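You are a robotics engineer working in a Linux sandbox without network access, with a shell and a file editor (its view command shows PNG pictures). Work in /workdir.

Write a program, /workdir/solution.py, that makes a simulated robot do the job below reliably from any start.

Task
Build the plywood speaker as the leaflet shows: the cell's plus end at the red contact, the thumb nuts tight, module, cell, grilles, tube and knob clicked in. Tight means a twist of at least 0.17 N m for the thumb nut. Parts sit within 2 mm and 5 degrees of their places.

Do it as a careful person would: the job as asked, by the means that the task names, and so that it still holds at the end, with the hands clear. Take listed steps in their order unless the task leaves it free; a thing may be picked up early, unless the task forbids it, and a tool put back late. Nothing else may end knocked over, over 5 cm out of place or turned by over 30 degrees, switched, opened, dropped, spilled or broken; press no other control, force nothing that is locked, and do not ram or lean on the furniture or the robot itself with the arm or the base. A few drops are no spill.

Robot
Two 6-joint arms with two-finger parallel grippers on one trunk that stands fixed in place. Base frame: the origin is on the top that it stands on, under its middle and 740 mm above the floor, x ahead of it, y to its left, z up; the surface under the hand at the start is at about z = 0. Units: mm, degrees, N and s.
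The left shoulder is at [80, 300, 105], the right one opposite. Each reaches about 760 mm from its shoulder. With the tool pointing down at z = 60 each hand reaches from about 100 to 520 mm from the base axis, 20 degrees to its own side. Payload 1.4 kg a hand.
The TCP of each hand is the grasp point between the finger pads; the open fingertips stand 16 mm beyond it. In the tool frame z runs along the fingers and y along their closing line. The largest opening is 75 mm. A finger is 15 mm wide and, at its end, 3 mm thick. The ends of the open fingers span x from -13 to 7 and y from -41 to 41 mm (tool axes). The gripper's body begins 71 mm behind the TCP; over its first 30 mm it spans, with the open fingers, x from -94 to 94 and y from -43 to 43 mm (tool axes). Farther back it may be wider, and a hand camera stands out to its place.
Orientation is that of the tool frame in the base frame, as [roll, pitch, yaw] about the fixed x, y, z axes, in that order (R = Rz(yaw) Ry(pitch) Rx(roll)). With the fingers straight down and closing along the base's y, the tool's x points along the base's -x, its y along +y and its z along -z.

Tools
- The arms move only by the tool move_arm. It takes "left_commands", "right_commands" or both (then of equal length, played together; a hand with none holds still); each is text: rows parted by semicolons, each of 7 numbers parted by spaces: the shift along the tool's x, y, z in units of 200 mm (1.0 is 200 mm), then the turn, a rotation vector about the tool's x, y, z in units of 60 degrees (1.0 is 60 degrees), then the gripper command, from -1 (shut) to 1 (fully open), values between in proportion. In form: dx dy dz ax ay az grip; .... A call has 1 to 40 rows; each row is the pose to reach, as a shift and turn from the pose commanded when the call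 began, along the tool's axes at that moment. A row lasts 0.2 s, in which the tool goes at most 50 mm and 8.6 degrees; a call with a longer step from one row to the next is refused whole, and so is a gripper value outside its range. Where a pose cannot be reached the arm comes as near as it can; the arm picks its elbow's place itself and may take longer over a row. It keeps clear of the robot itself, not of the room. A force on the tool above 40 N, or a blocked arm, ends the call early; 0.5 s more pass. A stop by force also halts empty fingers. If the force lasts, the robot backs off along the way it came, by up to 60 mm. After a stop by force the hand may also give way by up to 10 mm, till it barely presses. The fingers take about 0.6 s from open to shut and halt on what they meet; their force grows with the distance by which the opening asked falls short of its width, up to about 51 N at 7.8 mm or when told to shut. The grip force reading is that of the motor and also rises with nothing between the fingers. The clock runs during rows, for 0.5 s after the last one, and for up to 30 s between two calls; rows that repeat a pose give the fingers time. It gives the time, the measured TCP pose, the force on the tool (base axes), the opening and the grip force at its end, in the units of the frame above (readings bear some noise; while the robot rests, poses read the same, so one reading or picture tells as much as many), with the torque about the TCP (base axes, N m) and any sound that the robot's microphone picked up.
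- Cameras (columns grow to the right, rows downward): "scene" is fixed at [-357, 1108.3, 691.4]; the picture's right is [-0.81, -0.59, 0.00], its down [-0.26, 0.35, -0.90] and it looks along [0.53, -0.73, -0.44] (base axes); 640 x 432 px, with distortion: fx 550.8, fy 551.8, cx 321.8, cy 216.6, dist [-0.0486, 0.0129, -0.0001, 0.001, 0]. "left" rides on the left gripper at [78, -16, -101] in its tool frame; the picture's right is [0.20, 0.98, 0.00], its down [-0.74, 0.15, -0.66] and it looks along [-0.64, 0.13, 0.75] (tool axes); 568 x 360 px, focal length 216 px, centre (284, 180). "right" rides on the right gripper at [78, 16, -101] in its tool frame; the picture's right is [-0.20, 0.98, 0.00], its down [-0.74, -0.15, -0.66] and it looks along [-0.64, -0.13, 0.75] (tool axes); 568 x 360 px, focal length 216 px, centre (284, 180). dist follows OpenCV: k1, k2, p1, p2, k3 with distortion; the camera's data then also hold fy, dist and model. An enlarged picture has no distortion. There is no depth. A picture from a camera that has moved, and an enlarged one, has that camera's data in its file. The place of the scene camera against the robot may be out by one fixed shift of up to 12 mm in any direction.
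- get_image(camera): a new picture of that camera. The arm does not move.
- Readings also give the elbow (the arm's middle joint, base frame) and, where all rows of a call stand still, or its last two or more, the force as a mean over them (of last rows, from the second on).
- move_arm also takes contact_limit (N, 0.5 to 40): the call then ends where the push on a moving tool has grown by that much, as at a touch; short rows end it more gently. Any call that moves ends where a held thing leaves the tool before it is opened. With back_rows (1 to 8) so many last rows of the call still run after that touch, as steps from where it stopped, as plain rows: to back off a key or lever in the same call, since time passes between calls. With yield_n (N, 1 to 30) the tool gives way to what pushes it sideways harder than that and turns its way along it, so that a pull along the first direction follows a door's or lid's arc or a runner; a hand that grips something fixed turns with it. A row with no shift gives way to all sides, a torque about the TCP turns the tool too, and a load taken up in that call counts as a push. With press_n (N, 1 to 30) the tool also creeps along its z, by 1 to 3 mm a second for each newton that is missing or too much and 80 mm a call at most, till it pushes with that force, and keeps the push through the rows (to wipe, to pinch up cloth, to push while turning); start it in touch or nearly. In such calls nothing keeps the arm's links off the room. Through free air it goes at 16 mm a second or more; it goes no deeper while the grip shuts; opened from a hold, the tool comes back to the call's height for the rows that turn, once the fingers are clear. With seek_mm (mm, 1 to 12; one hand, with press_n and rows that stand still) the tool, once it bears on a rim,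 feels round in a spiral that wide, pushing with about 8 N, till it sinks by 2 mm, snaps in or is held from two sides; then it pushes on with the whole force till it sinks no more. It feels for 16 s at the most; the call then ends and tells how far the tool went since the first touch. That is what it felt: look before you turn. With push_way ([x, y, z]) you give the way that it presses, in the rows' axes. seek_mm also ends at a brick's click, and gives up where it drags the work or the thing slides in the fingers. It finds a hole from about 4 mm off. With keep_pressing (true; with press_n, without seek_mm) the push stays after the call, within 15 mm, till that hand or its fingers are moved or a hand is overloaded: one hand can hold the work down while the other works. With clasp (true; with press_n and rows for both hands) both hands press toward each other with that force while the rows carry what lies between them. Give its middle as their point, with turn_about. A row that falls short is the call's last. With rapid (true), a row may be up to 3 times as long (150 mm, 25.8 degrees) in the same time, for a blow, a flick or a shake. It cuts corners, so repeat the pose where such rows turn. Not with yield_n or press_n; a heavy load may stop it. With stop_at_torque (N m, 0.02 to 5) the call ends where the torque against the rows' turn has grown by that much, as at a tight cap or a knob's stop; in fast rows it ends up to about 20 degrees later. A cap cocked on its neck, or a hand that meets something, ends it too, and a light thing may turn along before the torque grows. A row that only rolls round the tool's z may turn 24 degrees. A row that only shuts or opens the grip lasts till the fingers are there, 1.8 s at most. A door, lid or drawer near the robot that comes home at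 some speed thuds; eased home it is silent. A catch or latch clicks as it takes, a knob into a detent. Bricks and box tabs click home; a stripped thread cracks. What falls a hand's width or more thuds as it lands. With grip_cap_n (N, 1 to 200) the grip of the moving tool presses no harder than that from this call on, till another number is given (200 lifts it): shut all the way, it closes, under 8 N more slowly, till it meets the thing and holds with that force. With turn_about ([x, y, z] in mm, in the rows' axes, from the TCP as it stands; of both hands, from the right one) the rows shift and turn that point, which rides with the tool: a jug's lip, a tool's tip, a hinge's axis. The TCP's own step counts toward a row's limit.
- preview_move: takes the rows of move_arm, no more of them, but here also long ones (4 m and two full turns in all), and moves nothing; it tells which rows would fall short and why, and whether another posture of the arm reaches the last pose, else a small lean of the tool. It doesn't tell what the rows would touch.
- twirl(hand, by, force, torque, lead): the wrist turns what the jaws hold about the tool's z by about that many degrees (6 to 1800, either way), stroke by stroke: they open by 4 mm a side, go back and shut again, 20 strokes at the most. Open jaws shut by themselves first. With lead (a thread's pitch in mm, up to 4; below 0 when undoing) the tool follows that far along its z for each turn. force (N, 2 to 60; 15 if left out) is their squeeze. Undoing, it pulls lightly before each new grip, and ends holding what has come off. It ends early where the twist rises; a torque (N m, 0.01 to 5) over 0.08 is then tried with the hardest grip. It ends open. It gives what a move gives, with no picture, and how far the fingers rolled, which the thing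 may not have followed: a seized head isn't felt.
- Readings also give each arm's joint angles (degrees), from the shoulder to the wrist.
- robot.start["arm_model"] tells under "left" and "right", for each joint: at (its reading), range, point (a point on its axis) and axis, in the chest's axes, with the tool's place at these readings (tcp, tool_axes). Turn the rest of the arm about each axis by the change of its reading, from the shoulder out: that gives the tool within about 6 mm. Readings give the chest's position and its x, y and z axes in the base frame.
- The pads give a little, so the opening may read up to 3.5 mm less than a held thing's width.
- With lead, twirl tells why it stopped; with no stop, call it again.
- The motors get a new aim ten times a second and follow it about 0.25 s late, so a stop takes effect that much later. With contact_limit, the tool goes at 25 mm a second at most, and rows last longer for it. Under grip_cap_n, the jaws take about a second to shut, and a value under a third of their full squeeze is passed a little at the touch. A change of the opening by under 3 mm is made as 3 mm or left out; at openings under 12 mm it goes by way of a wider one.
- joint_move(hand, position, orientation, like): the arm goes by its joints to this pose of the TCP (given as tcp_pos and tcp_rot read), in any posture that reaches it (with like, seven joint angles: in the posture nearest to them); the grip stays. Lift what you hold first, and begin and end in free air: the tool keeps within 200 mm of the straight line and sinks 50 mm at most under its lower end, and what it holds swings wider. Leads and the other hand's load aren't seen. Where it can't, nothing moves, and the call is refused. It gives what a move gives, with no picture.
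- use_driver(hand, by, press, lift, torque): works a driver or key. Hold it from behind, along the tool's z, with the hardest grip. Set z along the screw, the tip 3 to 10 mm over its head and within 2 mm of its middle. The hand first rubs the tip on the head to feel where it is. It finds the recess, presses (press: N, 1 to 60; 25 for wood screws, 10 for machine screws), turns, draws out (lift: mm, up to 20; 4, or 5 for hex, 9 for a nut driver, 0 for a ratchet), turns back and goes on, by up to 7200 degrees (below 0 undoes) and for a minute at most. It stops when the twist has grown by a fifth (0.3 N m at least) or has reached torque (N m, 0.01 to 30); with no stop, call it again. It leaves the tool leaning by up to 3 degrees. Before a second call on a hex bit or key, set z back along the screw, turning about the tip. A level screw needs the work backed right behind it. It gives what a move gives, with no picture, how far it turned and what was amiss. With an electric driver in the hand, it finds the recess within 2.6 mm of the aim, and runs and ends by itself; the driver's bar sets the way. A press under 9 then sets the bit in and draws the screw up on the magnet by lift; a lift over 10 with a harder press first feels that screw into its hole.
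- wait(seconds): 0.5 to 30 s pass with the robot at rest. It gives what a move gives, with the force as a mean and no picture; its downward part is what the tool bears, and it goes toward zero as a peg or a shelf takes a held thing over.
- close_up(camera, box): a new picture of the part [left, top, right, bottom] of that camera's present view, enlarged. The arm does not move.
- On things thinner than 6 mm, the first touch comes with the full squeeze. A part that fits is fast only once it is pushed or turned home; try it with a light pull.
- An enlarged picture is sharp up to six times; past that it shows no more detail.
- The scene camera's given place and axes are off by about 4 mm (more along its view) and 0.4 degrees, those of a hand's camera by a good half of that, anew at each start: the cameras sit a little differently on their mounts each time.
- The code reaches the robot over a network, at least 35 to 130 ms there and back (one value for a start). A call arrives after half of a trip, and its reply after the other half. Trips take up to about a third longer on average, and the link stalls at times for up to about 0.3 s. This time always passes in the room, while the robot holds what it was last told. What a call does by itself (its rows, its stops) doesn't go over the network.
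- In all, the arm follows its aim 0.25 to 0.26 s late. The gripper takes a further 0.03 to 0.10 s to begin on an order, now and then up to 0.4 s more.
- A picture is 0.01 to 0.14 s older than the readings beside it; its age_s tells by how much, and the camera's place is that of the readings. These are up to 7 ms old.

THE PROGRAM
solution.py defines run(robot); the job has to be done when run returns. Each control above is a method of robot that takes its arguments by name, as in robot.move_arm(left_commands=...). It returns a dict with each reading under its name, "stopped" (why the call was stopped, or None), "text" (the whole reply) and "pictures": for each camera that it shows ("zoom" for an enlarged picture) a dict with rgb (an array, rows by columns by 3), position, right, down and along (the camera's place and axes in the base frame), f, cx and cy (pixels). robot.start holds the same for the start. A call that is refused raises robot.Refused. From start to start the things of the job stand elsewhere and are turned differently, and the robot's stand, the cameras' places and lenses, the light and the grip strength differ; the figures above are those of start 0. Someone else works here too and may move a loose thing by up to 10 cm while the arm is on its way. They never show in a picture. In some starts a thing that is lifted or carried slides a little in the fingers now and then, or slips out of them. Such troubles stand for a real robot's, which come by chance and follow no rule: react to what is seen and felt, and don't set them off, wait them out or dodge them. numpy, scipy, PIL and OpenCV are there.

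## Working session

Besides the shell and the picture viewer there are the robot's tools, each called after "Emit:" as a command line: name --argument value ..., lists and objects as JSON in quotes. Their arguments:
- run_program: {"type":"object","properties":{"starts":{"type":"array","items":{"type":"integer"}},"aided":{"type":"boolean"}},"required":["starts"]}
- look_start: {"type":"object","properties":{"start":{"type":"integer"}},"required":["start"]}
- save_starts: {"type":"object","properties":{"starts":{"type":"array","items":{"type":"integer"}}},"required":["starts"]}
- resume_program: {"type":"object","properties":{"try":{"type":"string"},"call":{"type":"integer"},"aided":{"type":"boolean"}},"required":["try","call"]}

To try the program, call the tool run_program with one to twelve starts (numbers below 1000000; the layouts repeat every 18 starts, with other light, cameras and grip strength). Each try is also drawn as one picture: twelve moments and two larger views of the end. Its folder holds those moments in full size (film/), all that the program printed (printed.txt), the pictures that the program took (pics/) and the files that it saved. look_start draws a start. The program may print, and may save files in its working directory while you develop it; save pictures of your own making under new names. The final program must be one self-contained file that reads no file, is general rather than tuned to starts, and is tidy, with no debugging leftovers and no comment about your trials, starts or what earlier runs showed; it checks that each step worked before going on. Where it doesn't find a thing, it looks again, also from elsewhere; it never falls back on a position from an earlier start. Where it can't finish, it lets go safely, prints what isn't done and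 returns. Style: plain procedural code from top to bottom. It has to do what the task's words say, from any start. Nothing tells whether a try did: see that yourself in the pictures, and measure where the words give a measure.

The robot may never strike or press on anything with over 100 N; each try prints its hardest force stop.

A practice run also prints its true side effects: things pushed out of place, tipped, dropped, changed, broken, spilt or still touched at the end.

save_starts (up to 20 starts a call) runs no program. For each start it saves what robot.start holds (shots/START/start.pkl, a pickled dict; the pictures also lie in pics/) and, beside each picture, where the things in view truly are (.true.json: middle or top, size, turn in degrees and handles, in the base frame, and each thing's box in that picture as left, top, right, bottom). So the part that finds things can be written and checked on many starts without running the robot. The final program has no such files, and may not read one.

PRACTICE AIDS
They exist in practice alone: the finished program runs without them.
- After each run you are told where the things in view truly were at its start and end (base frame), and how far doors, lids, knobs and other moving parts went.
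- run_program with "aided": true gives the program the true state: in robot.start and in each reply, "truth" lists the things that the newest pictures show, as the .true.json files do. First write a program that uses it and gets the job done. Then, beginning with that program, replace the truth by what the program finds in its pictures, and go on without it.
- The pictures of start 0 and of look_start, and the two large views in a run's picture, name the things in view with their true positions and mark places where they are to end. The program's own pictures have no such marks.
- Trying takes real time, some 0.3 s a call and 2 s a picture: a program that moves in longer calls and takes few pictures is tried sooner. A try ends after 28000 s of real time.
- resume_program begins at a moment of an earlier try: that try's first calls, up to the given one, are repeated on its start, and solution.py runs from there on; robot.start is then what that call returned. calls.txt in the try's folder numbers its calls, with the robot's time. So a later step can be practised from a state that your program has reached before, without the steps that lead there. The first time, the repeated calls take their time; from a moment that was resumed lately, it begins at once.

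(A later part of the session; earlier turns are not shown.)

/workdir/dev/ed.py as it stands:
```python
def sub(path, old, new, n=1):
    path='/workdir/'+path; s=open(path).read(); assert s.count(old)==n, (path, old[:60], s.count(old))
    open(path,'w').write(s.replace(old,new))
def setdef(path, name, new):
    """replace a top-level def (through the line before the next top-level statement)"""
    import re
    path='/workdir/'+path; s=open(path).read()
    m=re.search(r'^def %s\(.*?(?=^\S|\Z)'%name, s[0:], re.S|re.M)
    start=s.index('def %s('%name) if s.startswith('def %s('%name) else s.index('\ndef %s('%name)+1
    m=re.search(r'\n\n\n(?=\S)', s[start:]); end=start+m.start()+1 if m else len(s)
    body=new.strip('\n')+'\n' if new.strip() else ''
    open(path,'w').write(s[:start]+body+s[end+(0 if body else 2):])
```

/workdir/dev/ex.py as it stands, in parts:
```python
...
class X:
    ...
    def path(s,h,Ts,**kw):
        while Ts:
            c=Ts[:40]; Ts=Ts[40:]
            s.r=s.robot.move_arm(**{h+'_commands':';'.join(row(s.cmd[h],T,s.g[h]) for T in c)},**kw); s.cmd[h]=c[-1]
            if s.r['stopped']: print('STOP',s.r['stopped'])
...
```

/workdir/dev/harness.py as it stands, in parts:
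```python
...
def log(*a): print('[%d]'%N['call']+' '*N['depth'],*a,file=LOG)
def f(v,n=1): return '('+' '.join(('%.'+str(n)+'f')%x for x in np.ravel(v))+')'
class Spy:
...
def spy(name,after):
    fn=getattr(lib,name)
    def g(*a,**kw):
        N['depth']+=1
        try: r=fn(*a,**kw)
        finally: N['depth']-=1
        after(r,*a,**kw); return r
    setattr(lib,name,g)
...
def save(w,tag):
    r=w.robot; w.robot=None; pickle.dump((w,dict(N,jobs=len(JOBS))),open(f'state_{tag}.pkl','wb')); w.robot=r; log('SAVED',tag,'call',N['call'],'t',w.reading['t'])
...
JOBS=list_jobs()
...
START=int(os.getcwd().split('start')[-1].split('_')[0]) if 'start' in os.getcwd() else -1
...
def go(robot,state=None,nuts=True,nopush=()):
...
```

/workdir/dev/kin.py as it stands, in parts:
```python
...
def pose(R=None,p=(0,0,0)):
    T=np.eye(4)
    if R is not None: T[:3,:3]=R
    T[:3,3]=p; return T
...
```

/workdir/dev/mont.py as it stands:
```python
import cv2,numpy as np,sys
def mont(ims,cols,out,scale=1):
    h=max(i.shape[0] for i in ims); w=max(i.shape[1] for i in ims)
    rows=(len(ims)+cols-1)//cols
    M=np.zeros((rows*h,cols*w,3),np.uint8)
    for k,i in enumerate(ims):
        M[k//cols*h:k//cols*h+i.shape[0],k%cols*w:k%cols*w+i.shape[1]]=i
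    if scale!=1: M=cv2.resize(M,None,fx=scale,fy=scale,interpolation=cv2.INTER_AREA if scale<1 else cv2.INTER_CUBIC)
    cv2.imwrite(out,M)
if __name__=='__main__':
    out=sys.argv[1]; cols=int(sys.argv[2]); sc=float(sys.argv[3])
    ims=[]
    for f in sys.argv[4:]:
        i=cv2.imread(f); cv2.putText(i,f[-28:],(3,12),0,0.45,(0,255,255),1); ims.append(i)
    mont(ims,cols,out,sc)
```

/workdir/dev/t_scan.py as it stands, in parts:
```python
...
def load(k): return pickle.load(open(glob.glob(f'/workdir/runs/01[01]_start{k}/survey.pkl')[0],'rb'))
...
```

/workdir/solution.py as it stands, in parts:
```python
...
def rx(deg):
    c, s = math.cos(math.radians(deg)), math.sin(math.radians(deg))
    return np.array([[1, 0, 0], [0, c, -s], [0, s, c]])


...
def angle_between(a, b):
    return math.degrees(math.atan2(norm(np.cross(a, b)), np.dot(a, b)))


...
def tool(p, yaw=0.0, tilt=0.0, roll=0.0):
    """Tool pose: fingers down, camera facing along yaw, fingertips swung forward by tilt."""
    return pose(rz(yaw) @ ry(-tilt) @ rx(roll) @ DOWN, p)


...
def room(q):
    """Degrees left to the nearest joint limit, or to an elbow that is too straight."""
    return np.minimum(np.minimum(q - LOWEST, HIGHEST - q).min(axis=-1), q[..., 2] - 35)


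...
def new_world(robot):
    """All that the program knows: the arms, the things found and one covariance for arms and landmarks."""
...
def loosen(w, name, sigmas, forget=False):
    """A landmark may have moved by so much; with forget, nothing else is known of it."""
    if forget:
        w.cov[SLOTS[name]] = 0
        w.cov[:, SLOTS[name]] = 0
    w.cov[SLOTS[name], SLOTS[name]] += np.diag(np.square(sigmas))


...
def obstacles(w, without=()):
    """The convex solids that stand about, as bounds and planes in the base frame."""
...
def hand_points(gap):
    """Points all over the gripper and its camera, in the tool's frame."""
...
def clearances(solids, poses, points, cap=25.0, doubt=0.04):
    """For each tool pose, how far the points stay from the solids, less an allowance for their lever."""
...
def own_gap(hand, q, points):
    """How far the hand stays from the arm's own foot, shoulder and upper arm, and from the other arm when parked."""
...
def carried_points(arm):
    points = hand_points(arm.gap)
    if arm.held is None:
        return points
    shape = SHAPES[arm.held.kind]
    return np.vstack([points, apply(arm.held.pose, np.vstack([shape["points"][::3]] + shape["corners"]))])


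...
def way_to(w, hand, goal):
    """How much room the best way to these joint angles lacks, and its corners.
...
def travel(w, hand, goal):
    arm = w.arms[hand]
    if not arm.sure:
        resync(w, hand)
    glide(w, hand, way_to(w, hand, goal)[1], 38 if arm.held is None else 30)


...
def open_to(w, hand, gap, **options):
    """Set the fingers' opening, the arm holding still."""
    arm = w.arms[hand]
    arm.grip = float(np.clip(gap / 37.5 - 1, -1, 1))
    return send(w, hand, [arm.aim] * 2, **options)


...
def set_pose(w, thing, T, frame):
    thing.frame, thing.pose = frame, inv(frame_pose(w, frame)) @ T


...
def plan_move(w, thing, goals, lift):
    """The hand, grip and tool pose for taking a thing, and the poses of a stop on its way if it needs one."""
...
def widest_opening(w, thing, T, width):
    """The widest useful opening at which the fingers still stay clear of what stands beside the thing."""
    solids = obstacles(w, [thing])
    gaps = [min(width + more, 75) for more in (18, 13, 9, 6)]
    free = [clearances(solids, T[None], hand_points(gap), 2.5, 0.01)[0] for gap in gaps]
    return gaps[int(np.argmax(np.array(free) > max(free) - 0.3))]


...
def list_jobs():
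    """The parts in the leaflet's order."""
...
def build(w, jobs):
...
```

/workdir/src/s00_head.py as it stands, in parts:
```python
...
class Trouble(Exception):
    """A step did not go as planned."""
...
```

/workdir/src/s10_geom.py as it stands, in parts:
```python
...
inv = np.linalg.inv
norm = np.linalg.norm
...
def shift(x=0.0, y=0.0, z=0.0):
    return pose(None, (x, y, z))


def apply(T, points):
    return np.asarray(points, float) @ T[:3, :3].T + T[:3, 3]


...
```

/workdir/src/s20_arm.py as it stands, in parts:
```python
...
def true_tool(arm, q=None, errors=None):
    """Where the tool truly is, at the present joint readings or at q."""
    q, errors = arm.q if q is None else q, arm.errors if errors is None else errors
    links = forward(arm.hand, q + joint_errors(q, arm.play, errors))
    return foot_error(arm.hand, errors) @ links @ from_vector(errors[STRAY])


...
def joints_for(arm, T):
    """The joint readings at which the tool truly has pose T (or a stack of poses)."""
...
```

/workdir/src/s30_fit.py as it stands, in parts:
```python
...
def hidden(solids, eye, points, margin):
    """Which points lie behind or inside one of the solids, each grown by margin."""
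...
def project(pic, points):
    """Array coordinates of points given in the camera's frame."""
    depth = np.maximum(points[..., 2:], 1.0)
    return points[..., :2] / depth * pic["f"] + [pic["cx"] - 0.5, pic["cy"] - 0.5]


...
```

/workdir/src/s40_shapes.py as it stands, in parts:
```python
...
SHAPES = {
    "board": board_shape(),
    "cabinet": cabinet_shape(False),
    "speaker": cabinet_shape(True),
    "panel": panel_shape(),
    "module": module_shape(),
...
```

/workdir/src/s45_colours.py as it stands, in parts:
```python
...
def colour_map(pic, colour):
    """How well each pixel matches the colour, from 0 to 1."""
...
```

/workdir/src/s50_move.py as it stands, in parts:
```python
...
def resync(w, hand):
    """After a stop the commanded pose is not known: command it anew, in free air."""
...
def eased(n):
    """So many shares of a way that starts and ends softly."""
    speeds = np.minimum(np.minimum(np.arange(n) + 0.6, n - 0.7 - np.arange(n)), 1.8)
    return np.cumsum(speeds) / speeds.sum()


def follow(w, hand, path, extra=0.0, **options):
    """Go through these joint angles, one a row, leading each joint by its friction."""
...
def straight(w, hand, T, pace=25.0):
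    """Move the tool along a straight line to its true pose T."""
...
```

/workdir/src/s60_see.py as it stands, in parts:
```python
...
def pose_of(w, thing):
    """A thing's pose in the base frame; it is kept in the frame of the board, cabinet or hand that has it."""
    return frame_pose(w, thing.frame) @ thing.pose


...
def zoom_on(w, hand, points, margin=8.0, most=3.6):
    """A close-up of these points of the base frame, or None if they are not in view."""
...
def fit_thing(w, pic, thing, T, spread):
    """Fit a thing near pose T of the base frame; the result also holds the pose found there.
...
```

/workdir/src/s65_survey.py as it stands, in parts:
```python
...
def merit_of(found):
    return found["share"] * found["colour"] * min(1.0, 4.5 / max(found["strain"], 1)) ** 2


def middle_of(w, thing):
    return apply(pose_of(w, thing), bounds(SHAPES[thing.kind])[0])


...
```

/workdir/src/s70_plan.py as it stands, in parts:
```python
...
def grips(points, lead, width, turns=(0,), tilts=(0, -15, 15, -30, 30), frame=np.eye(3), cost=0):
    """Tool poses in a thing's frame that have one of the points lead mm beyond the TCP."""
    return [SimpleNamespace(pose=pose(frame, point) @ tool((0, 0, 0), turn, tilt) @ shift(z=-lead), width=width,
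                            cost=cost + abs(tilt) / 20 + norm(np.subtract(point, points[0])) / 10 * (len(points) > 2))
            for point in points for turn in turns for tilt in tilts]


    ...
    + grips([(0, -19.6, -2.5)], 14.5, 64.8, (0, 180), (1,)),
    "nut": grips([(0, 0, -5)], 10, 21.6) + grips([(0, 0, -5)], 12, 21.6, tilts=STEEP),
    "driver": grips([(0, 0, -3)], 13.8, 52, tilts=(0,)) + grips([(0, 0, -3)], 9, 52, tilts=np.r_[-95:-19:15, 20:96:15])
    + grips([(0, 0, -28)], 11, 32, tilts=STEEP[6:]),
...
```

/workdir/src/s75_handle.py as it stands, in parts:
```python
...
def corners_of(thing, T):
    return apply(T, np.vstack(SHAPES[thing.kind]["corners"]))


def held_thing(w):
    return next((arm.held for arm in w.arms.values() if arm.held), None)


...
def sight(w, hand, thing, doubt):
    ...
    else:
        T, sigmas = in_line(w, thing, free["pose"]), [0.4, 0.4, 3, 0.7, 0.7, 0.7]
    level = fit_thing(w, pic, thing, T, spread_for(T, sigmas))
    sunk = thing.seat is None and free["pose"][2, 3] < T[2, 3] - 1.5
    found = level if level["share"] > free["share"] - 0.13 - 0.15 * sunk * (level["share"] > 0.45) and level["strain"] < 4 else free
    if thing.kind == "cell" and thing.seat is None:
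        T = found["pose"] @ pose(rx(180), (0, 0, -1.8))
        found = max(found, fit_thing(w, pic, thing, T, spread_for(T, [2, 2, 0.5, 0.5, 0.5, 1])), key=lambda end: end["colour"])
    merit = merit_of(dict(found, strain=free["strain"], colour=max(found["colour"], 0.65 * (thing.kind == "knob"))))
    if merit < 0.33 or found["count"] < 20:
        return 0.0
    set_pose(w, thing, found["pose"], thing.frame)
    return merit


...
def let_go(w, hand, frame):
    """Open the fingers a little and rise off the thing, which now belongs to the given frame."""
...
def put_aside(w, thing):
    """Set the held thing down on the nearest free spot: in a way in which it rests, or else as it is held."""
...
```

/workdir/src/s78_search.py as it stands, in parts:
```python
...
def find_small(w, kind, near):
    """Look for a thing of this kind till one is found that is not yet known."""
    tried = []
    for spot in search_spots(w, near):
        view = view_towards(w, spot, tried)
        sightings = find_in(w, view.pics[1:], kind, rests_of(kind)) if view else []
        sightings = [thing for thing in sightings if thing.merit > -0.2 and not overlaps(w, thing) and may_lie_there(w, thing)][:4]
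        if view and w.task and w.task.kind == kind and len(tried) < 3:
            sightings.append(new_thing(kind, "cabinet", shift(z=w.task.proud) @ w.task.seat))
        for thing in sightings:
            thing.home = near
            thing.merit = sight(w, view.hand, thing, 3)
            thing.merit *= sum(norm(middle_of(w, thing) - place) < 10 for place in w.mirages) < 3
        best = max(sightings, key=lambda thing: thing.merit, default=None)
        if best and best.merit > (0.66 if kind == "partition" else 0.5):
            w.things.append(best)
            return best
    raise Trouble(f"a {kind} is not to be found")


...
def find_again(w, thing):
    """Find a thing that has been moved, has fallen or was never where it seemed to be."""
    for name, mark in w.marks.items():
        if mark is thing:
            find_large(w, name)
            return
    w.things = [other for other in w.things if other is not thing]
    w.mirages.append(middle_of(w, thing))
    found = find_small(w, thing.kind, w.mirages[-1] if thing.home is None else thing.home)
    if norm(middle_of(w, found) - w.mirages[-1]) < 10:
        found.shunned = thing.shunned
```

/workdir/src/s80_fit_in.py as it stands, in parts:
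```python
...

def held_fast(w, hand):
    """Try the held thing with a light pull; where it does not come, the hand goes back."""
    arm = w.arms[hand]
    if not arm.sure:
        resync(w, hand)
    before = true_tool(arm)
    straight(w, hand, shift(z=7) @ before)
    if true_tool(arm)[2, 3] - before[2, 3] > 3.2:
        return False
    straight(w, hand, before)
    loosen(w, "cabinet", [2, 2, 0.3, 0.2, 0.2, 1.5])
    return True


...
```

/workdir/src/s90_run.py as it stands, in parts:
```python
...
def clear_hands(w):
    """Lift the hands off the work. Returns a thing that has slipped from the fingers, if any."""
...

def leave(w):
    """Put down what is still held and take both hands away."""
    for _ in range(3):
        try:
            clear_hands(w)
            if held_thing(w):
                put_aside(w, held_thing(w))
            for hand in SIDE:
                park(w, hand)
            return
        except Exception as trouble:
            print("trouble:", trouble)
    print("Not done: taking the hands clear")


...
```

```bash
cd /workdir; sed -n '/^def search(/,/^def fit(/p' src/s30_fit.py; sed -n '/^def reach(/,/^def /p;/^def park(/,/^def /p' src/s65_survey.py; cat > dev/t_col.py <<'E'
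import sys; sys.path.insert(0,'/workdir/dev')
from lib import *
ims=[]
for n in (21,31,48,57):
    d=pickle.load(open('/workdir/runs/050_start115/dbg/%03d.pkl'%n,'rb')); pic=dict(d['pic'],rgb=cv2.imdecode(d['jpg'],1))
    m=(colour_map(pic,'gold')*255).astype(np.uint8); c=project(pic,d['T'][:3,3]).astype(int)
    a=pic['rgb'][...,::-1].copy()
    for col,pts,nr in SHAPES['nut']['patches']:
        eye=inv(d['T'])[:3,3]; k=((eye-pts)*nr).sum(1)>0.25*norm(eye-pts,axis=1); k&=~hidden(SHAPES['nut']['solids'],eye,pts+2.5*nr,-0.5)
        for u,v in project(pic,apply(d['T'],pts[k])).astype(int): cv2.circle(a,(u,v),2,(0,0,255),-1)
    s=np.s_[c[1]-90:c[1]+80,c[0]-85:c[0]+85]; ims.append(np.vstack([a[s],cv2.cvtColor(m,cv2.COLOR_GRAY2BGR)[s]]))
cv2.imwrite('/workdir/v/a.png',np.hstack(ims))
E
python3 dev/t_col.py
```

```text
def search(pic, shape, guess, spread, blockers, keep=4):
    """The most promising poses among random ones around the guess (covariance spread)."""
    points, tangents = visible_edges(pic, shape, guess, blockers)
    if len(points) < 6:
        return []
    random = np.random.default_rng(1)
    chosen = random.permutation(len(points))[:160]
    points, tangents = points[chosen], tangents[chosen]
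    uv, normals, motion = linearise(pic, guess, points, tangents)
    maps = edge_distances(pic)
    way = np.round(np.arctan2(normals[:, 1], normals[:, 0]) * 8 / np.pi).astype(int) % 8
    root = np.linalg.cholesky(spread)
    flat = motion.reshape(-1, 6) @ root
    gains, axes = np.linalg.eigh(flat.T @ flat / len(points))
    gains = np.sqrt(np.maximum(gains, 1e-9))
    if gains.max() < 1.5:
        return []

    def scores(trials, width):
        moves = trials @ (root @ axes).T
        turns = Rotation.from_rotvec(moves[:, 3:], degrees=True).as_matrix()
        turns = (guess[:3, :3] @ turns).transpose(0, 2, 1).astype(np.float32)
        at = project(pic, points.astype(np.float32) @ turns + apply(guess, moves[:, :3])[:, None].astype(np.float32))
        u = np.clip(at[..., 0] + 0.5, 0, maps.shape[2] - 1).astype(int)
        v = np.clip(at[..., 1] + 0.5, 0, maps.shape[1] - 1).astype(int)
        return (1 / (1 + (maps[way, v, u] / np.float32(4 * width)) ** 2)).mean(1) - 0.002 * (trials ** 2).sum(1)

    width = max(gains.max() / 4, 1.5)
    trials = random.normal(size=(3000, 6)) * 1.15
    while True:
        ranked = trials[np.argsort(-scores(trials, width))]
        best = []
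        for trial in ranked[:400]:
            if sum(norm((trial - b) * gains) < 2.5 * width for b in best) < 2 and len(best) < 30:
                best.append(trial)
        best = np.array(best)
        if width <= 1.2:
            break
        jitter = random.normal(size=(30, len(best), 6)) * np.minimum(0.5, 0.6 * width / gains)
        trials = np.vstack([best, (best + jitter).reshape(-1, 6)])
        width = max(width * 0.75, 1.2)
    distinct = []
    for trial in best:
        if all(norm((trial - d) * gains) > 3 for d in distinct):
            distinct.append(trial)
    return [guess @ from_vector(root @ axes @ trial) for trial in distinct[:keep]]


def fit(pic, shape, guess, spread, blockers=(), firmness=1):
def park(w, hand):
    arm = w.arms[hand]
    goal = joints_for(arm, view_pose(hand, PARKED))
    if np.abs(goal - arm.q).max() > 5:
        travel(w, hand, goal)


def reach(w, hand, goal):
def reach(w, hand, goal):
    """Travel with the other hand out of the way, unless that one is holding the work down."""
    if not w.arms[OTHER[hand]].bearing:
        park(w, OTHER[hand])
    travel(w, hand, goal)


def take_view(w, hand):
```

View /workdir/v/a.png

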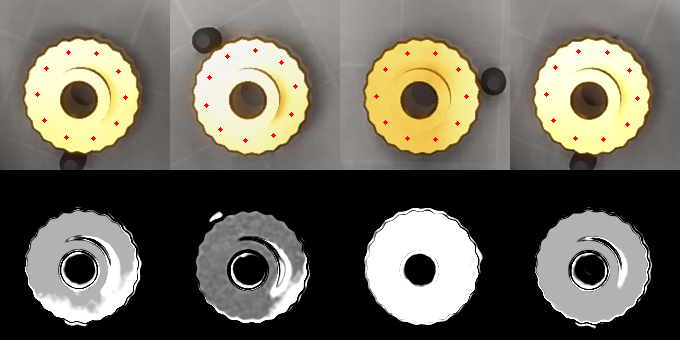

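```bash
cd /workdir; python3 - <<'E'
import sys; sys.path.insert(0,'/workdir/dev')
from ed import sub,setdef
sub('src/s70_plan.py','''    "nut": grips([(0, 0, -5)], 10, 21.6) + grips([(0, 0, -5)], 12, 21.6, tilts=STEEP),
''','''    "nut": grips([(0, 0, -5)], 10, 21.6) + grips([(0, 0, -5)], 12, 21.6, tilts=STEEP[:10])
    + grips([(0, 0, -8)], 12, 21.6, tilts=STEEP[10:]),
''')
sub('src/s75_handle.py','''    merit = merit_of(dict(found, strain=free["strain"], colour=max(found["colour"], 0.65 * (thing.kind == "knob"))))
''','''    despite_glare = {"knob": max(found["colour"], 0.65), "nut": math.sqrt(found["colour"])}
    merit = merit_of(dict(found, strain=free["strain"], colour=despite_glare.get(thing.kind, found["colour"])))
''')
sub('src/s78_search.py','''    raise Trouble(f"a {kind} is not to be found")
''','''    w.mirages.clear()
    raise Trouble(f"a {kind} is not to be found")
''')
sub('src/s78_search.py','''    w.mirages.append(middle_of(w, thing))
    found = find_small(w, thing.kind, w.mirages[-1] if thing.home is None else thing.home)
    if norm(middle_of(w, found) - w.mirages[-1]) < 10:
''','''    place = middle_of(w, thing)
    w.mirages.append(place)
    found = find_small(w, thing.kind, place if thing.home is None else thing.home)
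    if norm(middle_of(w, found) - place) < 10:
''')
sub('src/s80_fit_in.py','''def held_fast(w, hand):
    """Try the held thing with a light pull; where it does not come, the hand goes back."""
    arm = w.arms[hand]
    if not arm.sure:
        resync(w, hand)
    before = true_tool(arm)
    straight(w, hand, shift(z=7) @ before)
    if true_tool(arm)[2, 3] - before[2, 3] > 3.2:
        return False
''','''def cabinet_lift(w, thing):
    """How far the cabinet is seen to have come up with the held thing, from which it would hang."""
    cabinet, middle = w.marks["cabinet"], middle_of(w, thing)
    point, about = apply(inv(cabinet.pose), middle), np.eye(6)
    about[:3, 3:] = np.cross(point, np.radians(np.eye(3))).T
    pic = zoom_on(w, thing.frame, corners_of(thing, pose_of(w, thing)), 30)
    found = fit_thing(w, pic, cabinet, cabinet.pose, about @ np.diag(np.square([0.7, 0.7, 6, 1.5, 1.5, 0.5])) @ about.T)
    return (apply(found["pose"], point) - middle)[2] if found["share"] > 0.42 and found["count"] > 25 else 0.0


def held_fast(w, hand):
    """Try the held thing with a light pull; where it does not come, or brings the cabinet along, the hand goes back."""
    arm = w.arms[hand]
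    if not arm.sure:
        resync(w, hand)
    before = true_tool(arm)
    straight(w, hand, shift(z=8) @ before)
    risen = true_tool(arm)[2, 3] - before[2, 3]
    if risen > 3.5 and cabinet_lift(w, arm.held) < risen / 2:
        return False
''')
sub('src/s90_run.py','''def leave(w):
    """Put down what is still held and take both hands away."""
    for _ in range(3):
        try:
            clear_hands(w)
            if held_thing(w):
                put_aside(w, held_thing(w))
''','''def put_down_here(w, thing):
    """Lower the held thing till it touches whatever lies under it, and let go."""
    hand, arm = thing.frame, w.arms[thing.frame]
    height = max(corners_of(thing, pose_of(w, thing))[:, 2].min() - w.marks["board"].pose[2, 3], 0)
    path = [joints_for(arm, shift(z=-height * part) @ true_tool(arm)) for part in eased(int(height / 5) + 3)]
    follow(w, hand, path, contact_limit=8)
    let_go(w, hand, "base")


def leave(w):
    """Put down what is still held and take both hands away."""
    for put_down in (put_aside, put_aside, put_down_here, put_down_here):
        try:
            clear_hands(w)
            if held_thing(w):
                put_down(w, held_thing(w))
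''')
E
grep -n "STEEP" src/*.py | head; python3 -c "
STEEP = [side * tilt for tilt in (46, 56, 66, 90, 120, 135, 150, 178) for side in (-1, 1)]; print(STEEP[:10],STEEP[10:])"; cat dev/drop.py | head -50
```

```text
src/s70_plan.py:10:STEEP = [side * tilt for tilt in (46, 56, 66, 90, 120, 135, 150, 178) for side in (-1, 1)]
src/s70_plan.py:24:    "nut": grips([(0, 0, -5)], 10, 21.6) + grips([(0, 0, -5)], 12, 21.6, tilts=STEEP[:10])
src/s70_plan.py:25:    + grips([(0, 0, -8)], 12, 21.6, tilts=STEEP[10:]),
src/s70_plan.py:27:    + grips([(0, 0, -28)], 11, 32, tilts=STEEP[6:]),
src/s70_plan.py:30:    + grips([(0, 0, -3.5)], 12, 30, tilts=STEEP[:8]) + grips([(0, 0, -20)], 11, 22.4, tilts=STEEP[8:]),
src/s70_plan.py:31:    "knob": grips([(0, 0, -7)], 11, 22) + grips([(0, 0, -7)], 12, 22, tilts=STEEP),
[-46, 46, -56, 56, -66, 66, -90, 90, -120, 120] [-135, 135, -150, 150, -178, 178]
# practice hook: lets each part fall once early in its carry, to exercise the recovery
import harness, lib
from harness import *
class Skip(BaseException): pass
def drop_all(robot,kinds,jobs,state=None,cap=420):
    N['mute']=1; rng=np.random.default_rng(START); _take=lib.take; done=set(); jobs=list(jobs); keep=[]
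    for j in list_jobs():
        if j.kind in jobs: jobs.remove(j.kind); keep.append(j)
    lib.screw_down=lambda w,t:None
    def take(w,thing,plan):
        r=_take(w,thing,plan)
        if r and thing.kind in kinds and w.task and id(w.task) not in done:
            done.add(id(w.task)); h=plan.hand; arm=w.arms[h]; T=true_tool(arm)
            way=w.marks['cabinet'].pose[:2,3]-T[:2,3]; d=rng.uniform(0,1)
            U=pose(rz(rng.uniform(-20,20)*d)@rx(rng.uniform(-5,5))@ry(rng.uniform(-5,5))@T[:3,:3],T[:3,3]+[*(way/norm(way)*d*d*45),5+20*d])
            try: straight(w,h,U)
            except Trouble: pass
            log('DROP',thing.kind,f(pose_of(w,thing)[:3,3])); open_to(w,h,arm.gap+8); open_to(w,h,0); save(w,'drop_'+thing.kind)
            raise Trouble('dropped')
        return r
    lib.take=take; _call=lib.call
    def call(w,c,**k):
        if N['call']>N.get('limit',1e9): N['limit']=1e9; raise Skip()
        return _call(w,c,**k)
    lib.call=call; _inst=lib.install
    def install(w,t):
        if not hasattr(t,'began'): N['limit']=N['call']+cap
        _inst(w,t); N['limit']=1e9
    lib.install=install
    w=load(robot,state) if state else new_world(Spy(robot)); JOBS[:]=keep; failed=[]
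    while JOBS:
        try: lib.build(w,JOBS)
        except Skip: leave(w)
        if JOBS:
            k=JOBS.pop(0).kind; log('PRINT FAILED',k); failed.append(k); gone={'module':['knob'],'panel':list(KINDS),'driver':['grille']}.get(k,[])
            JOBS[:]=[j for j in JOBS if j.kind not in gone]
    log('END t=%.0f wall %.0f'%(w.reading['t'],time.time()-T0)); save(w,'end'); print('failed:',failed)
```

```bash
cd /workdir; cat > dev/toss.py <<'E'
# practice hook: every nut is tossed once so that it lands any way up; pull tests are logged
import harness, lib
from harness import *
class Skip(BaseException): pass
spy('cabinet_lift',lambda r,w,t:log('LIFT',t.kind,'%.1f'%r,N.get('case','real')))
def toss_nuts(robot,state=None,cap=380,toss=True):
    N['mute']=1; rng=np.random.default_rng(START); _take=lib.take; done=set(); lib.screw_down=lambda w,t:None
    def take(w,thing,plan):
        here=pose_of(w,thing)[:3,3]; r=_take(w,thing,plan)
        if toss and r and thing.kind=='nut' and w.task and id(w.task) not in done:
            done.add(id(w.task)); h=plan.hand; arm=w.arms[h]; solids=obstacles(w); board=w.marks['board'].pose
            for _ in range(3000):
                p=apply(board,[rng.uniform(-125,30),rng.uniform(-335,-190),rng.uniform(25,60)])
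                U=tool(p,rng.uniform(0,360),rng.uniform(55,85)); q=joints_for(arm,U); pts=carried_points(arm)
                if p[1]<w.marks['cabinet'].pose[1,3]-180 and room(q)>3 and own_gap(h,q,pts)>15 and clearances(solids,U[None],pts)[0]>8 and way_to(w,h,q)[0]<2: break
            else: log('NO TOSS'); return r
            travel(w,h,q)
            log('DROP',thing.kind,f(pose_of(w,thing)[:3,3])); open_to(w,h,arm.gap+14); open_to(w,h,0); save(w,'drop%d'%len(done))
            raise Trouble('dropped')
        return r
    lib.take=take; _call=lib.call
    def call(w,c,**k):
        if N['call']>N.get('limit',1e9): N['limit']=1e9; raise Skip()
        return _call(w,c,**k)
    lib.call=call; _inst=lib.install
    def install(w,t):
        if not hasattr(t,'began'): N['limit']=N['call']+cap
        _inst(w,t); N['limit']=1e9
    lib.install=install; _lu=lib.line_up; _li=lib.lead_in
    def line_up(w,thing,task,seat):
        _lu(w,thing,task,seat); N['case']='free'; lib.cabinet_lift(w,thing); N.pop('case')
    def lead_in(w,thing,task,seat):
        _li(w,thing,task,seat)
        if thing.kind=='nut':
            h=thing.frame; arm=w.arms[h]; before=true_tool(arm); N['case']='captive'; z=[]
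            for k in (1,2)[:1+(len(JOBS)%2)]:
                straight(w,h,shift(z=8)@true_tool(arm)); log('RISEN %.1f'%(true_tool(arm)[2,3]-before[2,3]),f(w.reading[h+'_ft_force'])); lib.cabinet_lift(w,thing)
            N.pop('case'); straight(w,h,before); loosen(w,'cabinet',[2,2,0.3,0.2,0.2,1.5])
    lib.line_up=line_up; lib.lead_in=lead_in
    w=load(robot,state) if state else new_world(Spy(robot)); JOBS[:]=[j for j in JOBS if j.kind in('cell','panel','nut')]; failed=[]
    while JOBS:
        try: lib.build(w,JOBS)
        except Skip: leave(w)
        if JOBS:
            k=JOBS.pop(0).kind; log('PRINT FAILED',k); failed.append(k)
            if k=='panel': break
    log('END t=%.0f wall %.0f'%(w.reading['t'],time.time()-T0)); save(w,'end'); print('failed:',failed)
E
printf "import sys; sys.path.insert(0,'/workdir/dev')\nfrom toss import *\ndef run(robot): toss_nuts(robot)\n" > solution.py
cat > dev/t_lift.py <<'E'
import sys; sys.path.insert(0,'/workdir/dev')
import lib
from lib import *
# offline: free-hanging case on logged zoom pictures is not stored for the speaker, so only exercise the code path
w=pickle.load(open('/workdir/runs/049_start115/state_07.pkl','rb'))[0]
th=[t for t in w.things if t.kind=='nut' and not t.done][0]
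set_pose(w,th,pose(rx(180),(261,-233,11.2)),'board')
t0=time.time(); p=plan_move(w,th,[w.marks['cabinet'].pose@list_jobs()[7].seat],14)
print(p.hand,p.cost,angle_between(p.tool[:3,2],[0,0,-1]),joints_for(w.arms[p.hand],p.tool).round(0),widest_opening(w,th,p.tool,21.6),p.stops[0][:3,3],time.time()-t0)
print(clearances(obstacles(w,[th]),p.tool[None],hand_points(widest_opening(w,th,p.tool,21.6)),25,0))
for x,y in ((238,-390),(200,-300),(190,-200),(300,-330),(400,-380)):
    set_pose(w,th,pose(rx(180),(x,y,11.2)),'board'); t0=time.time()
    try:
        p=plan_move(w,th,[w.marks['cabinet'].pose@list_jobs()[7].seat],14); g=widest_opening(w,th,p.tool,21.6)
        print(x,y,p.hand,round(p.cost),round(angle_between(p.tool[:3,2],[0,0,-1])),joints_for(w.arms[p.hand],p.tool).round(0),g,p.stops[0][:3,3],clearances(obstacles(w,[th]),p.tool[None],hand_points(g),25,0),round(time.time()-t0))
    except Trouble as e: print(x,y,e)
E
OMP_NUM_THREADS=1 python3 dev/t_lift.py
```

```text
right 87.67475057246384 29.99999999999998 [-13.   4. 135.  53.  63.  60.] 39.6 [ 367.47 -137.01   22.03] 16.839794158935547
[3.21]
238 -390 right 85 30 [ 12.  -3. 141.  51. 118. -69.] 39.6 [ 367.47 -137.01   22.03] [3.2] 16
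200 -300 right 85 30 [ 21.  13. 126.  68. 100. -21.] 39.6 [ 367.47 -137.01   22.03] [3.19] 17
190 -200 right 90 30 [ 19.  15. 123.  68.  77.  22.] 39.6 [ 366.63 -172.     22.03] [3.19] 16
300 -330 right 85 30 [ 26.  -9. 146.  38. 120. -98.] 39.6 [ 367.47 -137.01   22.03] [3.23] 17
400 -380 right 85 30 [  7.  34.  93.  65. 117. -63.] 39.6 [ 367.47 -137.01   22.03] [3.27] 16
```

Emit:
run_program --starts '[132,139,141,136,131,127,115,133]'

```text
start 132: the program ran to its end; ended at 919 s after 535 calls; force stops 0; side effects: none; picture: runs/052_start132/film.png
truly, at the start (base frame, mm): speaker cabinet middle [223.0, -81.0, 49.0], turned -67.0 degrees; speaker front panel middle [410.0, -77.0, 24.0], turned -90.0 degrees; partition middle [340.0, 123.0, 34.0], turned -90.0 degrees; loudspeaker driver middle [448.0, 123.0, 28.0], turned -90.0 degrees; partition middle [340.0, 183.0, 34.0], turned -90.0 degrees; loudspeaker driver middle [533.0, 280.0, 20.0], turned 115.0 degrees; amplifier module middle [230.0, 128.0, 39.0], turned -90.0 degrees; thumb nut middle [225.0, -277.0, 19.0], turned -90.0 degrees; thumb nut middle [307.0, -286.0, 19.0], turned 178.0 degrees; thumb nut middle [200.0, -324.0, 19.0], turned -30.0 degrees; thumb nut middle [265.0, -365.0, 19.0], turned -57.0 degrees; grille middle [440.0, -282.0, 16.0], turned -90.0 degrees; grille middle [444.0, -399.0, 16.0], turned 56.0 degrees; bass tube middle [350.0, -282.0, 26.0], turned -90.0 degrees; round knob middle [346.0, -392.0, 19.0], turned -113.0 degrees; teal t-shirt middle [294.0, 437.0, 36.0], its own corners (two of the hem, then the upper outer ends) [[239.0, 392.0, 1.0], [276.0, 508.0, 1.0], [217.0, 437.0, 4.0], [318.0, 357.0, 1.0]], the middle of its top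 edge [253.0, 357.0, 22.0], 14% lying open
truly, at the end (base frame, mm): speaker cabinet middle [238.0, -41.0, 49.0], turned -89.0 degrees; speaker front panel middle [238.0, -41.0, 74.0], turned -89.0 degrees; partition middle [340.0, 123.0, 34.0], turned -90.0 degrees; loudspeaker driver middle [448.0, 123.0, 28.0], turned -90.0 degrees; rechargeable cell middle [260.0, -41.0, 36.0], turned -90.0 degrees; thumb nut middle [279.0, -164.0, 88.0], turned -55.0 degrees; thumb nut middle [196.0, 81.0, 88.0], turned 60.0 degrees; thumb nut middle [276.0, 82.0, 88.0], turned 107.0 degrees; thumb nut middle [199.0, -165.0, 88.0], turned -22.0 degrees; grille middle [440.0, -282.0, 16.0], turned -90.0 degrees; grille middle [444.0, -399.0, 16.0], turned 56.0 degrees; bass tube middle [350.0, -282.0, 26.0], turned -90.0 degrees; round knob middle [351.0, -389.0, 19.0], turned -107.0 degrees; teal t-shirt middle [294.0, 437.0, 36.0], its own corners (two of the hem, then the upper outer ends) [[239.0, 392.0, 1.0], [276.0, 508.0, 1.0], [217.0, 437.0, 4.0], [318.0, 357.0, 1.0]], the middle of its top edge [253.0, 357.0, 22.0], 14% lying open; folded grey t-shirt middle [364.0, -641.0, 29.0], turned -89.0 degrees; folded grey t-shirt middle [381.0, -636.0, 9.0], turned -91.0 degrees
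failed: []

start 139: the program ran to its end; ended at 1003 s after 687 calls; force stops 0; side effects: none; picture: runs/052_start139/film.png
truly, at the start (base frame, mm): speaker cabinet middle [210.0, 23.0, 49.0], turned -90.0 degrees; speaker front panel middle [360.0, 23.0, 24.0], turned -90.0 degrees; partition middle [290.0, 223.0, 34.0], turned -90.0 degrees; loudspeaker driver middle [398.0, 223.0, 28.0], turned -90.0 degrees; partition middle [290.0, 283.0, 34.0], turned -90.0 degrees; loudspeaker driver middle [427.0, 399.0, 17.0], turned -160.0 degrees; amplifier module middle [180.0, 228.0, 39.0], turned -90.0 degrees; rechargeable cell middle [180.0, 318.0, 22.0], turned -90.0 degrees; thumb nut middle [170.0, -143.0, 19.0], turned -120.0 degrees; thumb nut middle [230.0, -177.0, 19.0], turned -90.0 degrees; thumb nut middle [207.0, -239.0, 19.0], turned -86.0 degrees; thumb nut middle [261.0, -271.0, 19.0], turned -33.0 degrees; grille middle [383.0, -195.0, 16.0], turned 90.0 degrees; grille middle [375.0, -304.0, 16.0], turned -162.0 degrees; bass tube middle [300.0, -182.0, 26.0], turned -90.0 degrees; round knob middle [300.0, -252.0, 19.0], turned -90.0 degrees
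truly, at the end (base frame, mm): speaker cabinet middle [198.0, 27.0, 49.0], turned -91.0 degrees; speaker front panel middle [197.0, 27.0, 74.0], turned -91.0 degrees; partition middle [290.0, 223.0, 34.0], turned -90.0 degrees; loudspeaker driver middle [398.0, 223.0, 28.0], turned -90.0 degrees; partition middle [290.0, 283.0, 34.0], turned -90.0 degrees; loudspeaker driver middle [427.0, 399.0, 17.0], turned -160.0 degrees; amplifier module middle [180.0, 228.0, 39.0], turned -90.0 degrees; rechargeable cell middle [220.0, 27.0, 37.0], turned -91.0 degrees; thumb nut middle [160.0, 151.0, 88.0], turned -2.0 degrees; thumb nut middle [156.0, -95.0, 88.0], turned -154.0 degrees; thumb nut middle [240.0, 150.0, 88.0], turned -156.0 degrees; thumb nut middle [236.0, -96.0, 88.0], turned -122.0 degrees; grille middle [383.0, -195.0, 16.0], turned 90.0 degrees; grille middle [377.0, -305.0, 16.0], turned -162.0 degrees; bass tube middle [303.0, -181.0, 28.0], turned -93.0 degrees; round knob middle [300.0, -252.0, 19.0], turned -90.0 degrees
failed: []

start 141: the program ran to its end; ended at 1459 s after 899 calls; force stops 0; side effects: none; picture: runs/052_start141/film.png
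truly, at the start (base frame, mm): speaker cabinet middle [210.0, 23.0, 49.0], turned -90.0 degrees; speaker front panel middle [360.0, 23.0, 24.0], turned -90.0 degrees; partition middle [290.0, 223.0, 34.0], turned -90.0 degrees; loudspeaker driver middle [398.0, 223.0, 28.0], turned -90.0 degrees; partition middle [290.0, 283.0, 34.0], turned -90.0 degrees; loudspeaker driver middle [440.0, 299.0, 28.0], turned 91.0 degrees; amplifier module middle [180.0, 228.0, 39.0], turned -90.0 degrees; rechargeable cell middle [148.0, 311.0, 20.0], turned 82.0 degrees; thumb nut middle [186.0, -143.0, 19.0], turned -139.0 degrees; thumb nut middle [256.0, -183.0, 19.0], turned 108.0 degrees; thumb nut middle [175.0, -232.0, 19.0], turned -90.0 degrees; thumb nut middle [213.0, -277.0, 19.0], turned 60.0 degrees; grille middle [411.0, -190.0, 16.0], turned -122.0 degrees; grille middle [459.0, -299.0, 13.0], turned -130.0 degrees; bass tube middle [300.0, -182.0, 26.0], turned -90.0 degrees; round knob middle [309.0, -274.0, 19.0], turned -6.0 degrees
truly, at the end (base frame, mm): speaker cabinet middle [189.0, 29.0, 49.0], turned -90.0 degrees; speaker front panel middle [188.0, 30.0, 74.0], turned -90.0 degrees; partition middle [290.0, 223.0, 34.0], turned -90.0 degrees; loudspeaker driver middle [398.0, 223.0, 28.0], turned -90.0 degrees; partition middle [290.0, 283.0, 34.0], turned -90.0 degrees; loudspeaker driver middle [440.0, 299.0, 28.0], turned 92.0 degrees; amplifier module middle [180.0, 229.0, 39.0], turned -92.0 degrees; rechargeable cell middle [211.0, 29.0, 36.0], turned -90.0 degrees; thumb nut middle [288.0, -382.0, 11.0], turned 87.0 degrees; thumb nut middle [148.0, 152.0, 88.0], turned 158.0 degrees; thumb nut middle [149.0, -94.0, 88.0], turned 42.0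 degrees; thumb nut middle [190.0, 197.0, 24.0], turned -129.0 degrees; grille middle [411.0, -190.0, 16.0], turned -122.0 degrees; grille middle [460.0, -299.0, 13.0], turned -130.0 degrees; bass tube middle [300.0, -182.0, 26.0], turned -90.0 degrees; round knob middle [309.0, -274.0, 19.0], turned -6.0 degrees
failed: ['nut']

start 136: the program ran to its end; ended at 1020 s after 630 calls; force stops 0; side effects: none; picture: runs/052_start136/film.png
truly, at the start (base frame, mm): speaker cabinet middle [233.0, 53.0, 49.0], turned -86.0 degrees; speaker front panel middle [360.0, 23.0, 24.0], turned -90.0 degrees; partition middle [290.0, 223.0, 34.0], turned -90.0 degrees; loudspeaker driver middle [398.0, 223.0, 28.0], turned -90.0 degrees; partition middle [290.0, 283.0, 34.0], turned -90.0 degrees; loudspeaker driver middle [301.0, 342.0, 28.0], turned 108.0 degrees; amplifier module middle [180.0, 228.0, 39.0], turned -90.0 degrees; rechargeable cell middle [140.0, 335.0, 20.0], turned 66.0 degrees; thumb nut middle [205.0, -138.0, 19.0], turned 166.0 degrees; thumb nut middle [230.0, -177.0, 19.0], turned -90.0 degrees; thumb nut middle [255.0, -271.0, 19.0], turned -21.0 degrees; grille middle [418.0, -180.0, 16.0], turned -145.0 degrees; grille middle [431.0, -305.0, 16.0], turned -140.0 degrees; round knob middle [300.0, -252.0, 19.0], turned -90.0 degrees; folded grey t-shirt middle [314.0, -541.0, 29.0], turned -89.0 degrees; folded grey t-shirt middle [331.0, -536.0, 9.0], turned -91.0 degrees
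truly, at the end (base frame, mm): speaker cabinet middle [192.0, 30.0, 49.0], turned -89.0 degrees; speaker front panel middle [192.0, 30.0, 74.0], turned -89.0 degrees; partition middle [290.0, 223.0, 34.0], turned -90.0 degrees; loudspeaker driver middle [398.0, 223.0, 28.0], turned -90.0 degrees; partition middle [290.0, 283.0, 34.0], turned -90.0 degrees; loudspeaker driver middle [301.0, 342.0, 28.0], turned 109.0 degrees; amplifier module middle [181.0, 231.0, 39.0], turned -97.0 degrees; thumb nut middle [215.0, 160.0, 87.0], turned 71.0 degrees; thumb nut middle [202.0, -142.0, 19.0], turned 114.0 degrees; thumb nut middle [154.0, -94.0, 88.0], turned 29.0 degrees; grille middle [418.0, -180.0, 16.0], turned -144.0 degrees; grille middle [431.0, -305.0, 16.0], turned -140.0 degrees; bass tube middle [300.0, -182.0, 26.0], turned -89.0 degrees; round knob middle [301.0, -256.0, 19.0], turned -102.0 degrees; teal t-shirt middle [244.0, 537.0, 36.0], its own corners (two of the hem, then the upper outer ends) [[189.0, 492.0, 1.0], [226.0, 608.0, 1.0], [167.0, 537.0, 4.0], [268.0, 457.0, 1.0]], the middle of its top edge [203.0, 457.0, 22.0], 14% lying open; folded grey t-shirt middle [314.0, -541.0, 29.0], turned -89.0 degrees
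failed: []

start 131: the program ran to its end; ended at 1349 s after 687 calls; force stops 0; side effects: none; picture: runs/052_start131/film.png
truly, at the start (base frame, mm): speaker cabinet middle [206.0, 70.0, 44.0], turned 47.0 degrees; speaker front panel middle [410.0, 73.0, 24.0], turned -90.0 degrees; partition middle [340.0, 273.0, 34.0], turned -90.0 degrees; loudspeaker driver middle [448.0, 273.0, 28.0], turned -90.0 degrees; partition middle [340.0, 333.0, 34.0], turned -90.0 degrees; loudspeaker driver middle [474.0, 420.0, 28.0], turned 172.0 degrees; amplifier module middle [230.0, 278.0, 39.0], turned -90.0 degrees; rechargeable cell middle [230.0, 368.0, 22.0], turned -90.0 degrees; thumb nut middle [196.0, -105.0, 19.0], turned 159.0 degrees; thumb nut middle [264.0, -104.0, 19.0], turned -6.0 degrees; thumb nut middle [242.0, -165.0, 19.0], turned 92.0 degrees; thumb nut middle [273.0, -216.0, 19.0], turned 127.0 degrees; grille middle [440.0, -132.0, 16.0], turned -90.0 degrees; grille middle [469.0, -239.0, 16.0], turned 14.0 degrees; bass tube middle [350.0, -132.0, 26.0], turned -90.0 degrees; round knob middle [360.0, -216.0, 19.0], turned 43.0 degrees
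truly, at the end (base frame, mm): speaker cabinet middle [243.0, 63.0, 49.0], turned -89.0 degrees; speaker front panel middle [243.0, 63.0, 74.0], turned -88.0 degrees; partition middle [340.0, 273.0, 34.0], turned -90.0 degrees; loudspeaker driver middle [448.0, 273.0, 28.0], turned -90.0 degrees; partition middle [340.0, 333.0, 34.0], turned -90.0 degrees; loudspeaker driver middle [474.0, 420.0, 28.0], turned 172.0 degrees; amplifier module middle [230.0, 278.0, 39.0], turned -90.0 degrees; rechargeable cell middle [265.0, 64.0, 36.0], turned -89.0 degrees; thumb nut middle [325.0, -232.0, 19.0], turned 41.0 degrees; thumb nut middle [206.0, -61.0, 88.0], turned 115.0 degrees; thumb nut middle [286.0, -59.0, 88.0], turned 115.0 degrees; grille middle [440.0, -132.0, 16.0], turned -90.0 degrees; grille middle [469.0, -239.0, 16.0], turned 14.0 degrees; bass tube middle [350.0, -132.0, 26.0], turned -90.0 degrees; round knob middle [360.0, -216.0, 19.0], turned 43.0 degrees; folded grey t-shirt middle [364.0, -491.0, 29.0], turned -89.0 degrees
failed: []

start 127: the program ran to its end; ended at 1972 s after 1096 calls; force stops 0; side effects: none; picture: runs/052_start127/film.png
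truly, at the start (base frame, mm): speaker cabinet middle [210.0, -27.0, 49.0], turned -90.0 degrees; speaker front panel middle [360.0, -27.0, 24.0], turned -90.0 degrees; partition middle [290.0, 173.0, 34.0], turned -90.0 degrees; loudspeaker driver middle [398.0, 173.0, 28.0], turned -90.0 degrees; partition middle [290.0, 233.0, 34.0], turned -90.0 degrees; loudspeaker driver middle [438.0, 286.0, 28.0], turned -133.0 degrees; amplifier module middle [180.0, 178.0, 39.0], turned -90.0 degrees; thumb nut middle [178.0, -190.0, 19.0], turned 67.0 degrees; thumb nut middle [230.0, -227.0, 19.0], turned -90.0 degrees; thumb nut middle [146.0, -265.0, 19.0], turned 126.0 degrees; thumb nut middle [212.0, -279.0, 19.0], turned -180.0 degrees; grille middle [390.0, -232.0, 16.0], turned -90.0 degrees; grille middle [416.0, -345.0, 16.0], turned 65.0 degrees; bass tube middle [300.0, -232.0, 26.0], turned -90.0 degrees; round knob middle [300.0, -302.0, 19.0], turned -90.0 degrees; teal t-shirt middle [244.0, 487.0, 36.0], its own corners (two of the hem, then the upper outer ends) [[189.0, 442.0, 1.0], [226.0, 558.0, 1.0], [167.0, 487.0, 4.0], [268.0, 407.0, 1.0]], the middle of its top edge [203.0, 407.0, 22.0], 14% lying open
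truly, at the end (base frame, mm): speaker cabinet middle [197.0, 11.0, 49.0], turned -90.0 degrees; speaker front panel middle [197.0, 11.0, 74.0], turned -90.0 degrees; loudspeaker driver middle [398.0, 173.0, 28.0], turned -90.0 degrees; loudspeaker driver middle [438.0, 286.0, 28.0], turned -133.0 degrees; amplifier module middle [180.0, 178.0, 39.0], turned -90.0 degrees; thumb nut middle [157.0, -112.0, 88.0], turned -17.0 degrees; thumb nut middle [157.0, 134.0, 88.0], turned -59.0 degrees; thumb nut middle [224.0, -208.0, 19.0], turned 48.0 degrees; thumb nut middle [237.0, 134.0, 88.0], turned -80.0 degrees; grille middle [390.0, -232.0, 16.0], turned -90.0 degrees; grille middle [416.0, -345.0, 16.0], turned 65.0 degrees; bass tube middle [300.0, -232.0, 26.0], turned -90.0 degrees; round knob middle [296.0, -305.0, 19.0], turned -97.0 degrees; teal t-shirt middle [244.0, 487.0, 36.0], its own corners (two of the hem, then the upper outer ends) [[189.0, 442.0, 1.0], [226.0, 558.0, 1.0], [167.0, 487.0, 4.0], [268.0, 407.0, 1.0]], the middle of its top edge [203.0, 407.0, 22.0], 14% lying open; folded grey t-shirt middle [314.0, -591.0, 29.0], turned -89.0 degrees; folded grey t-shirt middle [331.0, -586.0, 9.0], turned -91.0 degrees
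failed: []

start 115: the program ran to its end; ended at 764 s after 480 calls; force stops 0; side effects: none; picture: runs/052_start115/film.png
truly, at the start (base frame, mm): speaker cabinet middle [223.0, -5.0, 49.0], turned 100.0 degrees; speaker front panel middle [410.0, -27.0, 24.0], turned -90.0 degrees; partition middle [340.0, 173.0, 34.0], turned -90.0 degrees; loudspeaker driver middle [448.0, 173.0, 28.0], turned -90.0 degrees; partition middle [340.0, 233.0, 34.0], turned -90.0 degrees; loudspeaker driver middle [421.0, 291.0, 28.0], turned 51.0 degrees; amplifier module middle [230.0, 178.0, 39.0], turned -90.0 degrees; rechargeable cell middle [192.0, 262.0, 20.0], turned -64.0 degrees; thumb nut middle [216.0, -218.0, 19.0], turned -56.0 degrees; thumb nut middle [296.0, -213.0, 19.0], turned -60.0 degrees; thumb nut middle [212.0, -344.0, 19.0], turned 84.0 degrees; thumb nut middle [248.0, -298.0, 19.0], turned -40.0 degrees; grille middle [440.0, -232.0, 16.0], turned -90.0 degrees; grille middle [507.0, -333.0, 14.0], turned -144.0 degrees; bass tube middle [350.0, -232.0, 26.0], turned -90.0 degrees; round knob middle [350.0, -302.0, 19.0], turned -90.0 degrees
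truly, at the end (base frame, mm): speaker cabinet middle [242.0, 6.0, 49.0], turned -88.0 degrees; speaker front panel middle [242.0, 6.0, 74.0], turned -88.0 degrees; partition middle [340.0, 173.0, 34.0], turned -90.0 degrees; loudspeaker driver middle [448.0, 173.0, 28.0], turned -90.0 degrees; partition middle [340.0, 233.0, 34.0], turned -90.0 degrees; loudspeaker driver middle [421.0, 291.0, 28.0], turned 51.0 degrees; amplifier module middle [231.0, 178.0, 39.0], turned -89.0 degrees; rechargeable cell middle [264.0, 7.0, 37.0], turned -88.0 degrees; thumb nut middle [278.0, 130.0, 88.0], turned -51.0 degrees; thumb nut middle [115.0, 234.0, 11.0], turned 168.0 degrees; thumb nut middle [272.0, -123.0, 87.0], turned -60.0 degrees; thumb nut middle [206.0, -118.0, 88.0], turned 20.0 degrees; grille middle [440.0, -232.0, 16.0], turned -90.0 degrees; grille middle [508.0, -333.0, 14.0], turned -145.0 degrees; bass tube middle [350.0, -232.0, 26.0], turned -90.0 degrees; round knob middle [350.0, -302.0, 19.0], turned -90.0 degrees
failed: []

start 133: the program ran to its end; ended at 901 s after 545 calls; force stops 0; side effects: none; picture: runs/052_start133/film.png
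truly, at the start (base frame, mm): speaker cabinet middle [223.0, -5.0, 49.0], turned 100.0 degrees; speaker front panel middle [410.0, -27.0, 24.0], turned -90.0 degrees; partition middle [340.0, 173.0, 34.0], turned -90.0 degrees; loudspeaker driver middle [448.0, 173.0, 28.0], turned -90.0 degrees; partition middle [340.0, 233.0, 34.0], turned -90.0 degrees; loudspeaker driver middle [421.0, 291.0, 28.0], turned 51.0 degrees; amplifier module middle [230.0, 178.0, 39.0], turned -90.0 degrees; rechargeable cell middle [192.0, 262.0, 20.0], turned -64.0 degrees; thumb nut middle [216.0, -218.0, 19.0], turned -56.0 degrees; thumb nut middle [296.0, -213.0, 19.0], turned -60.0 degrees; thumb nut middle [212.0, -344.0, 19.0], turned 84.0 degrees; thumb nut middle [248.0, -298.0, 19.0], turned -40.0 degrees; grille middle [440.0, -232.0, 16.0], turned -90.0 degrees; grille middle [507.0, -333.0, 14.0], turned -144.0 degrees; bass tube middle [350.0, -232.0, 26.0], turned -90.0 degrees; round knob middle [350.0, -302.0, 19.0], turned -90.0 degrees
truly, at the end (base frame, mm): speaker cabinet middle [243.0, 6.0, 49.0], turned -90.0 degrees; speaker front panel middle [243.0, 7.0, 74.0], turned -90.0 degrees; partition middle [340.0, 173.0, 34.0], turned -90.0 degrees; loudspeaker driver middle [448.0, 173.0, 28.0], turned -90.0 degrees; partition middle [340.0, 233.0, 34.0], turned -90.0 degrees; loudspeaker driver middle [421.0, 291.0, 28.0], turned 51.0 degrees; amplifier module middle [230.0, 178.0, 39.0], turned -90.0 degrees; rechargeable cell middle [265.0, 6.0, 36.0], turned -90.0 degrees; thumb nut middle [323.0, -183.0, 22.0], turned -170.0 degrees; thumb nut middle [43.0, 47.0, 11.0], turned 45.0 degrees; thumb nut middle [203.0, -117.0, 88.0], turned 145.0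 degrees; thumb nut middle [284.0, 129.0, 88.0], turned -92.0 degrees; grille middle [440.0, -232.0, 16.0], turned -90.0 degrees; grille middle [508.0, -333.0, 14.0], turned -145.0 degrees; bass tube middle [350.0, -232.0, 26.0], turned -90.0 degrees; round knob middle [350.0, -302.0, 19.0], turned -90.0 degrees
failed: []
```

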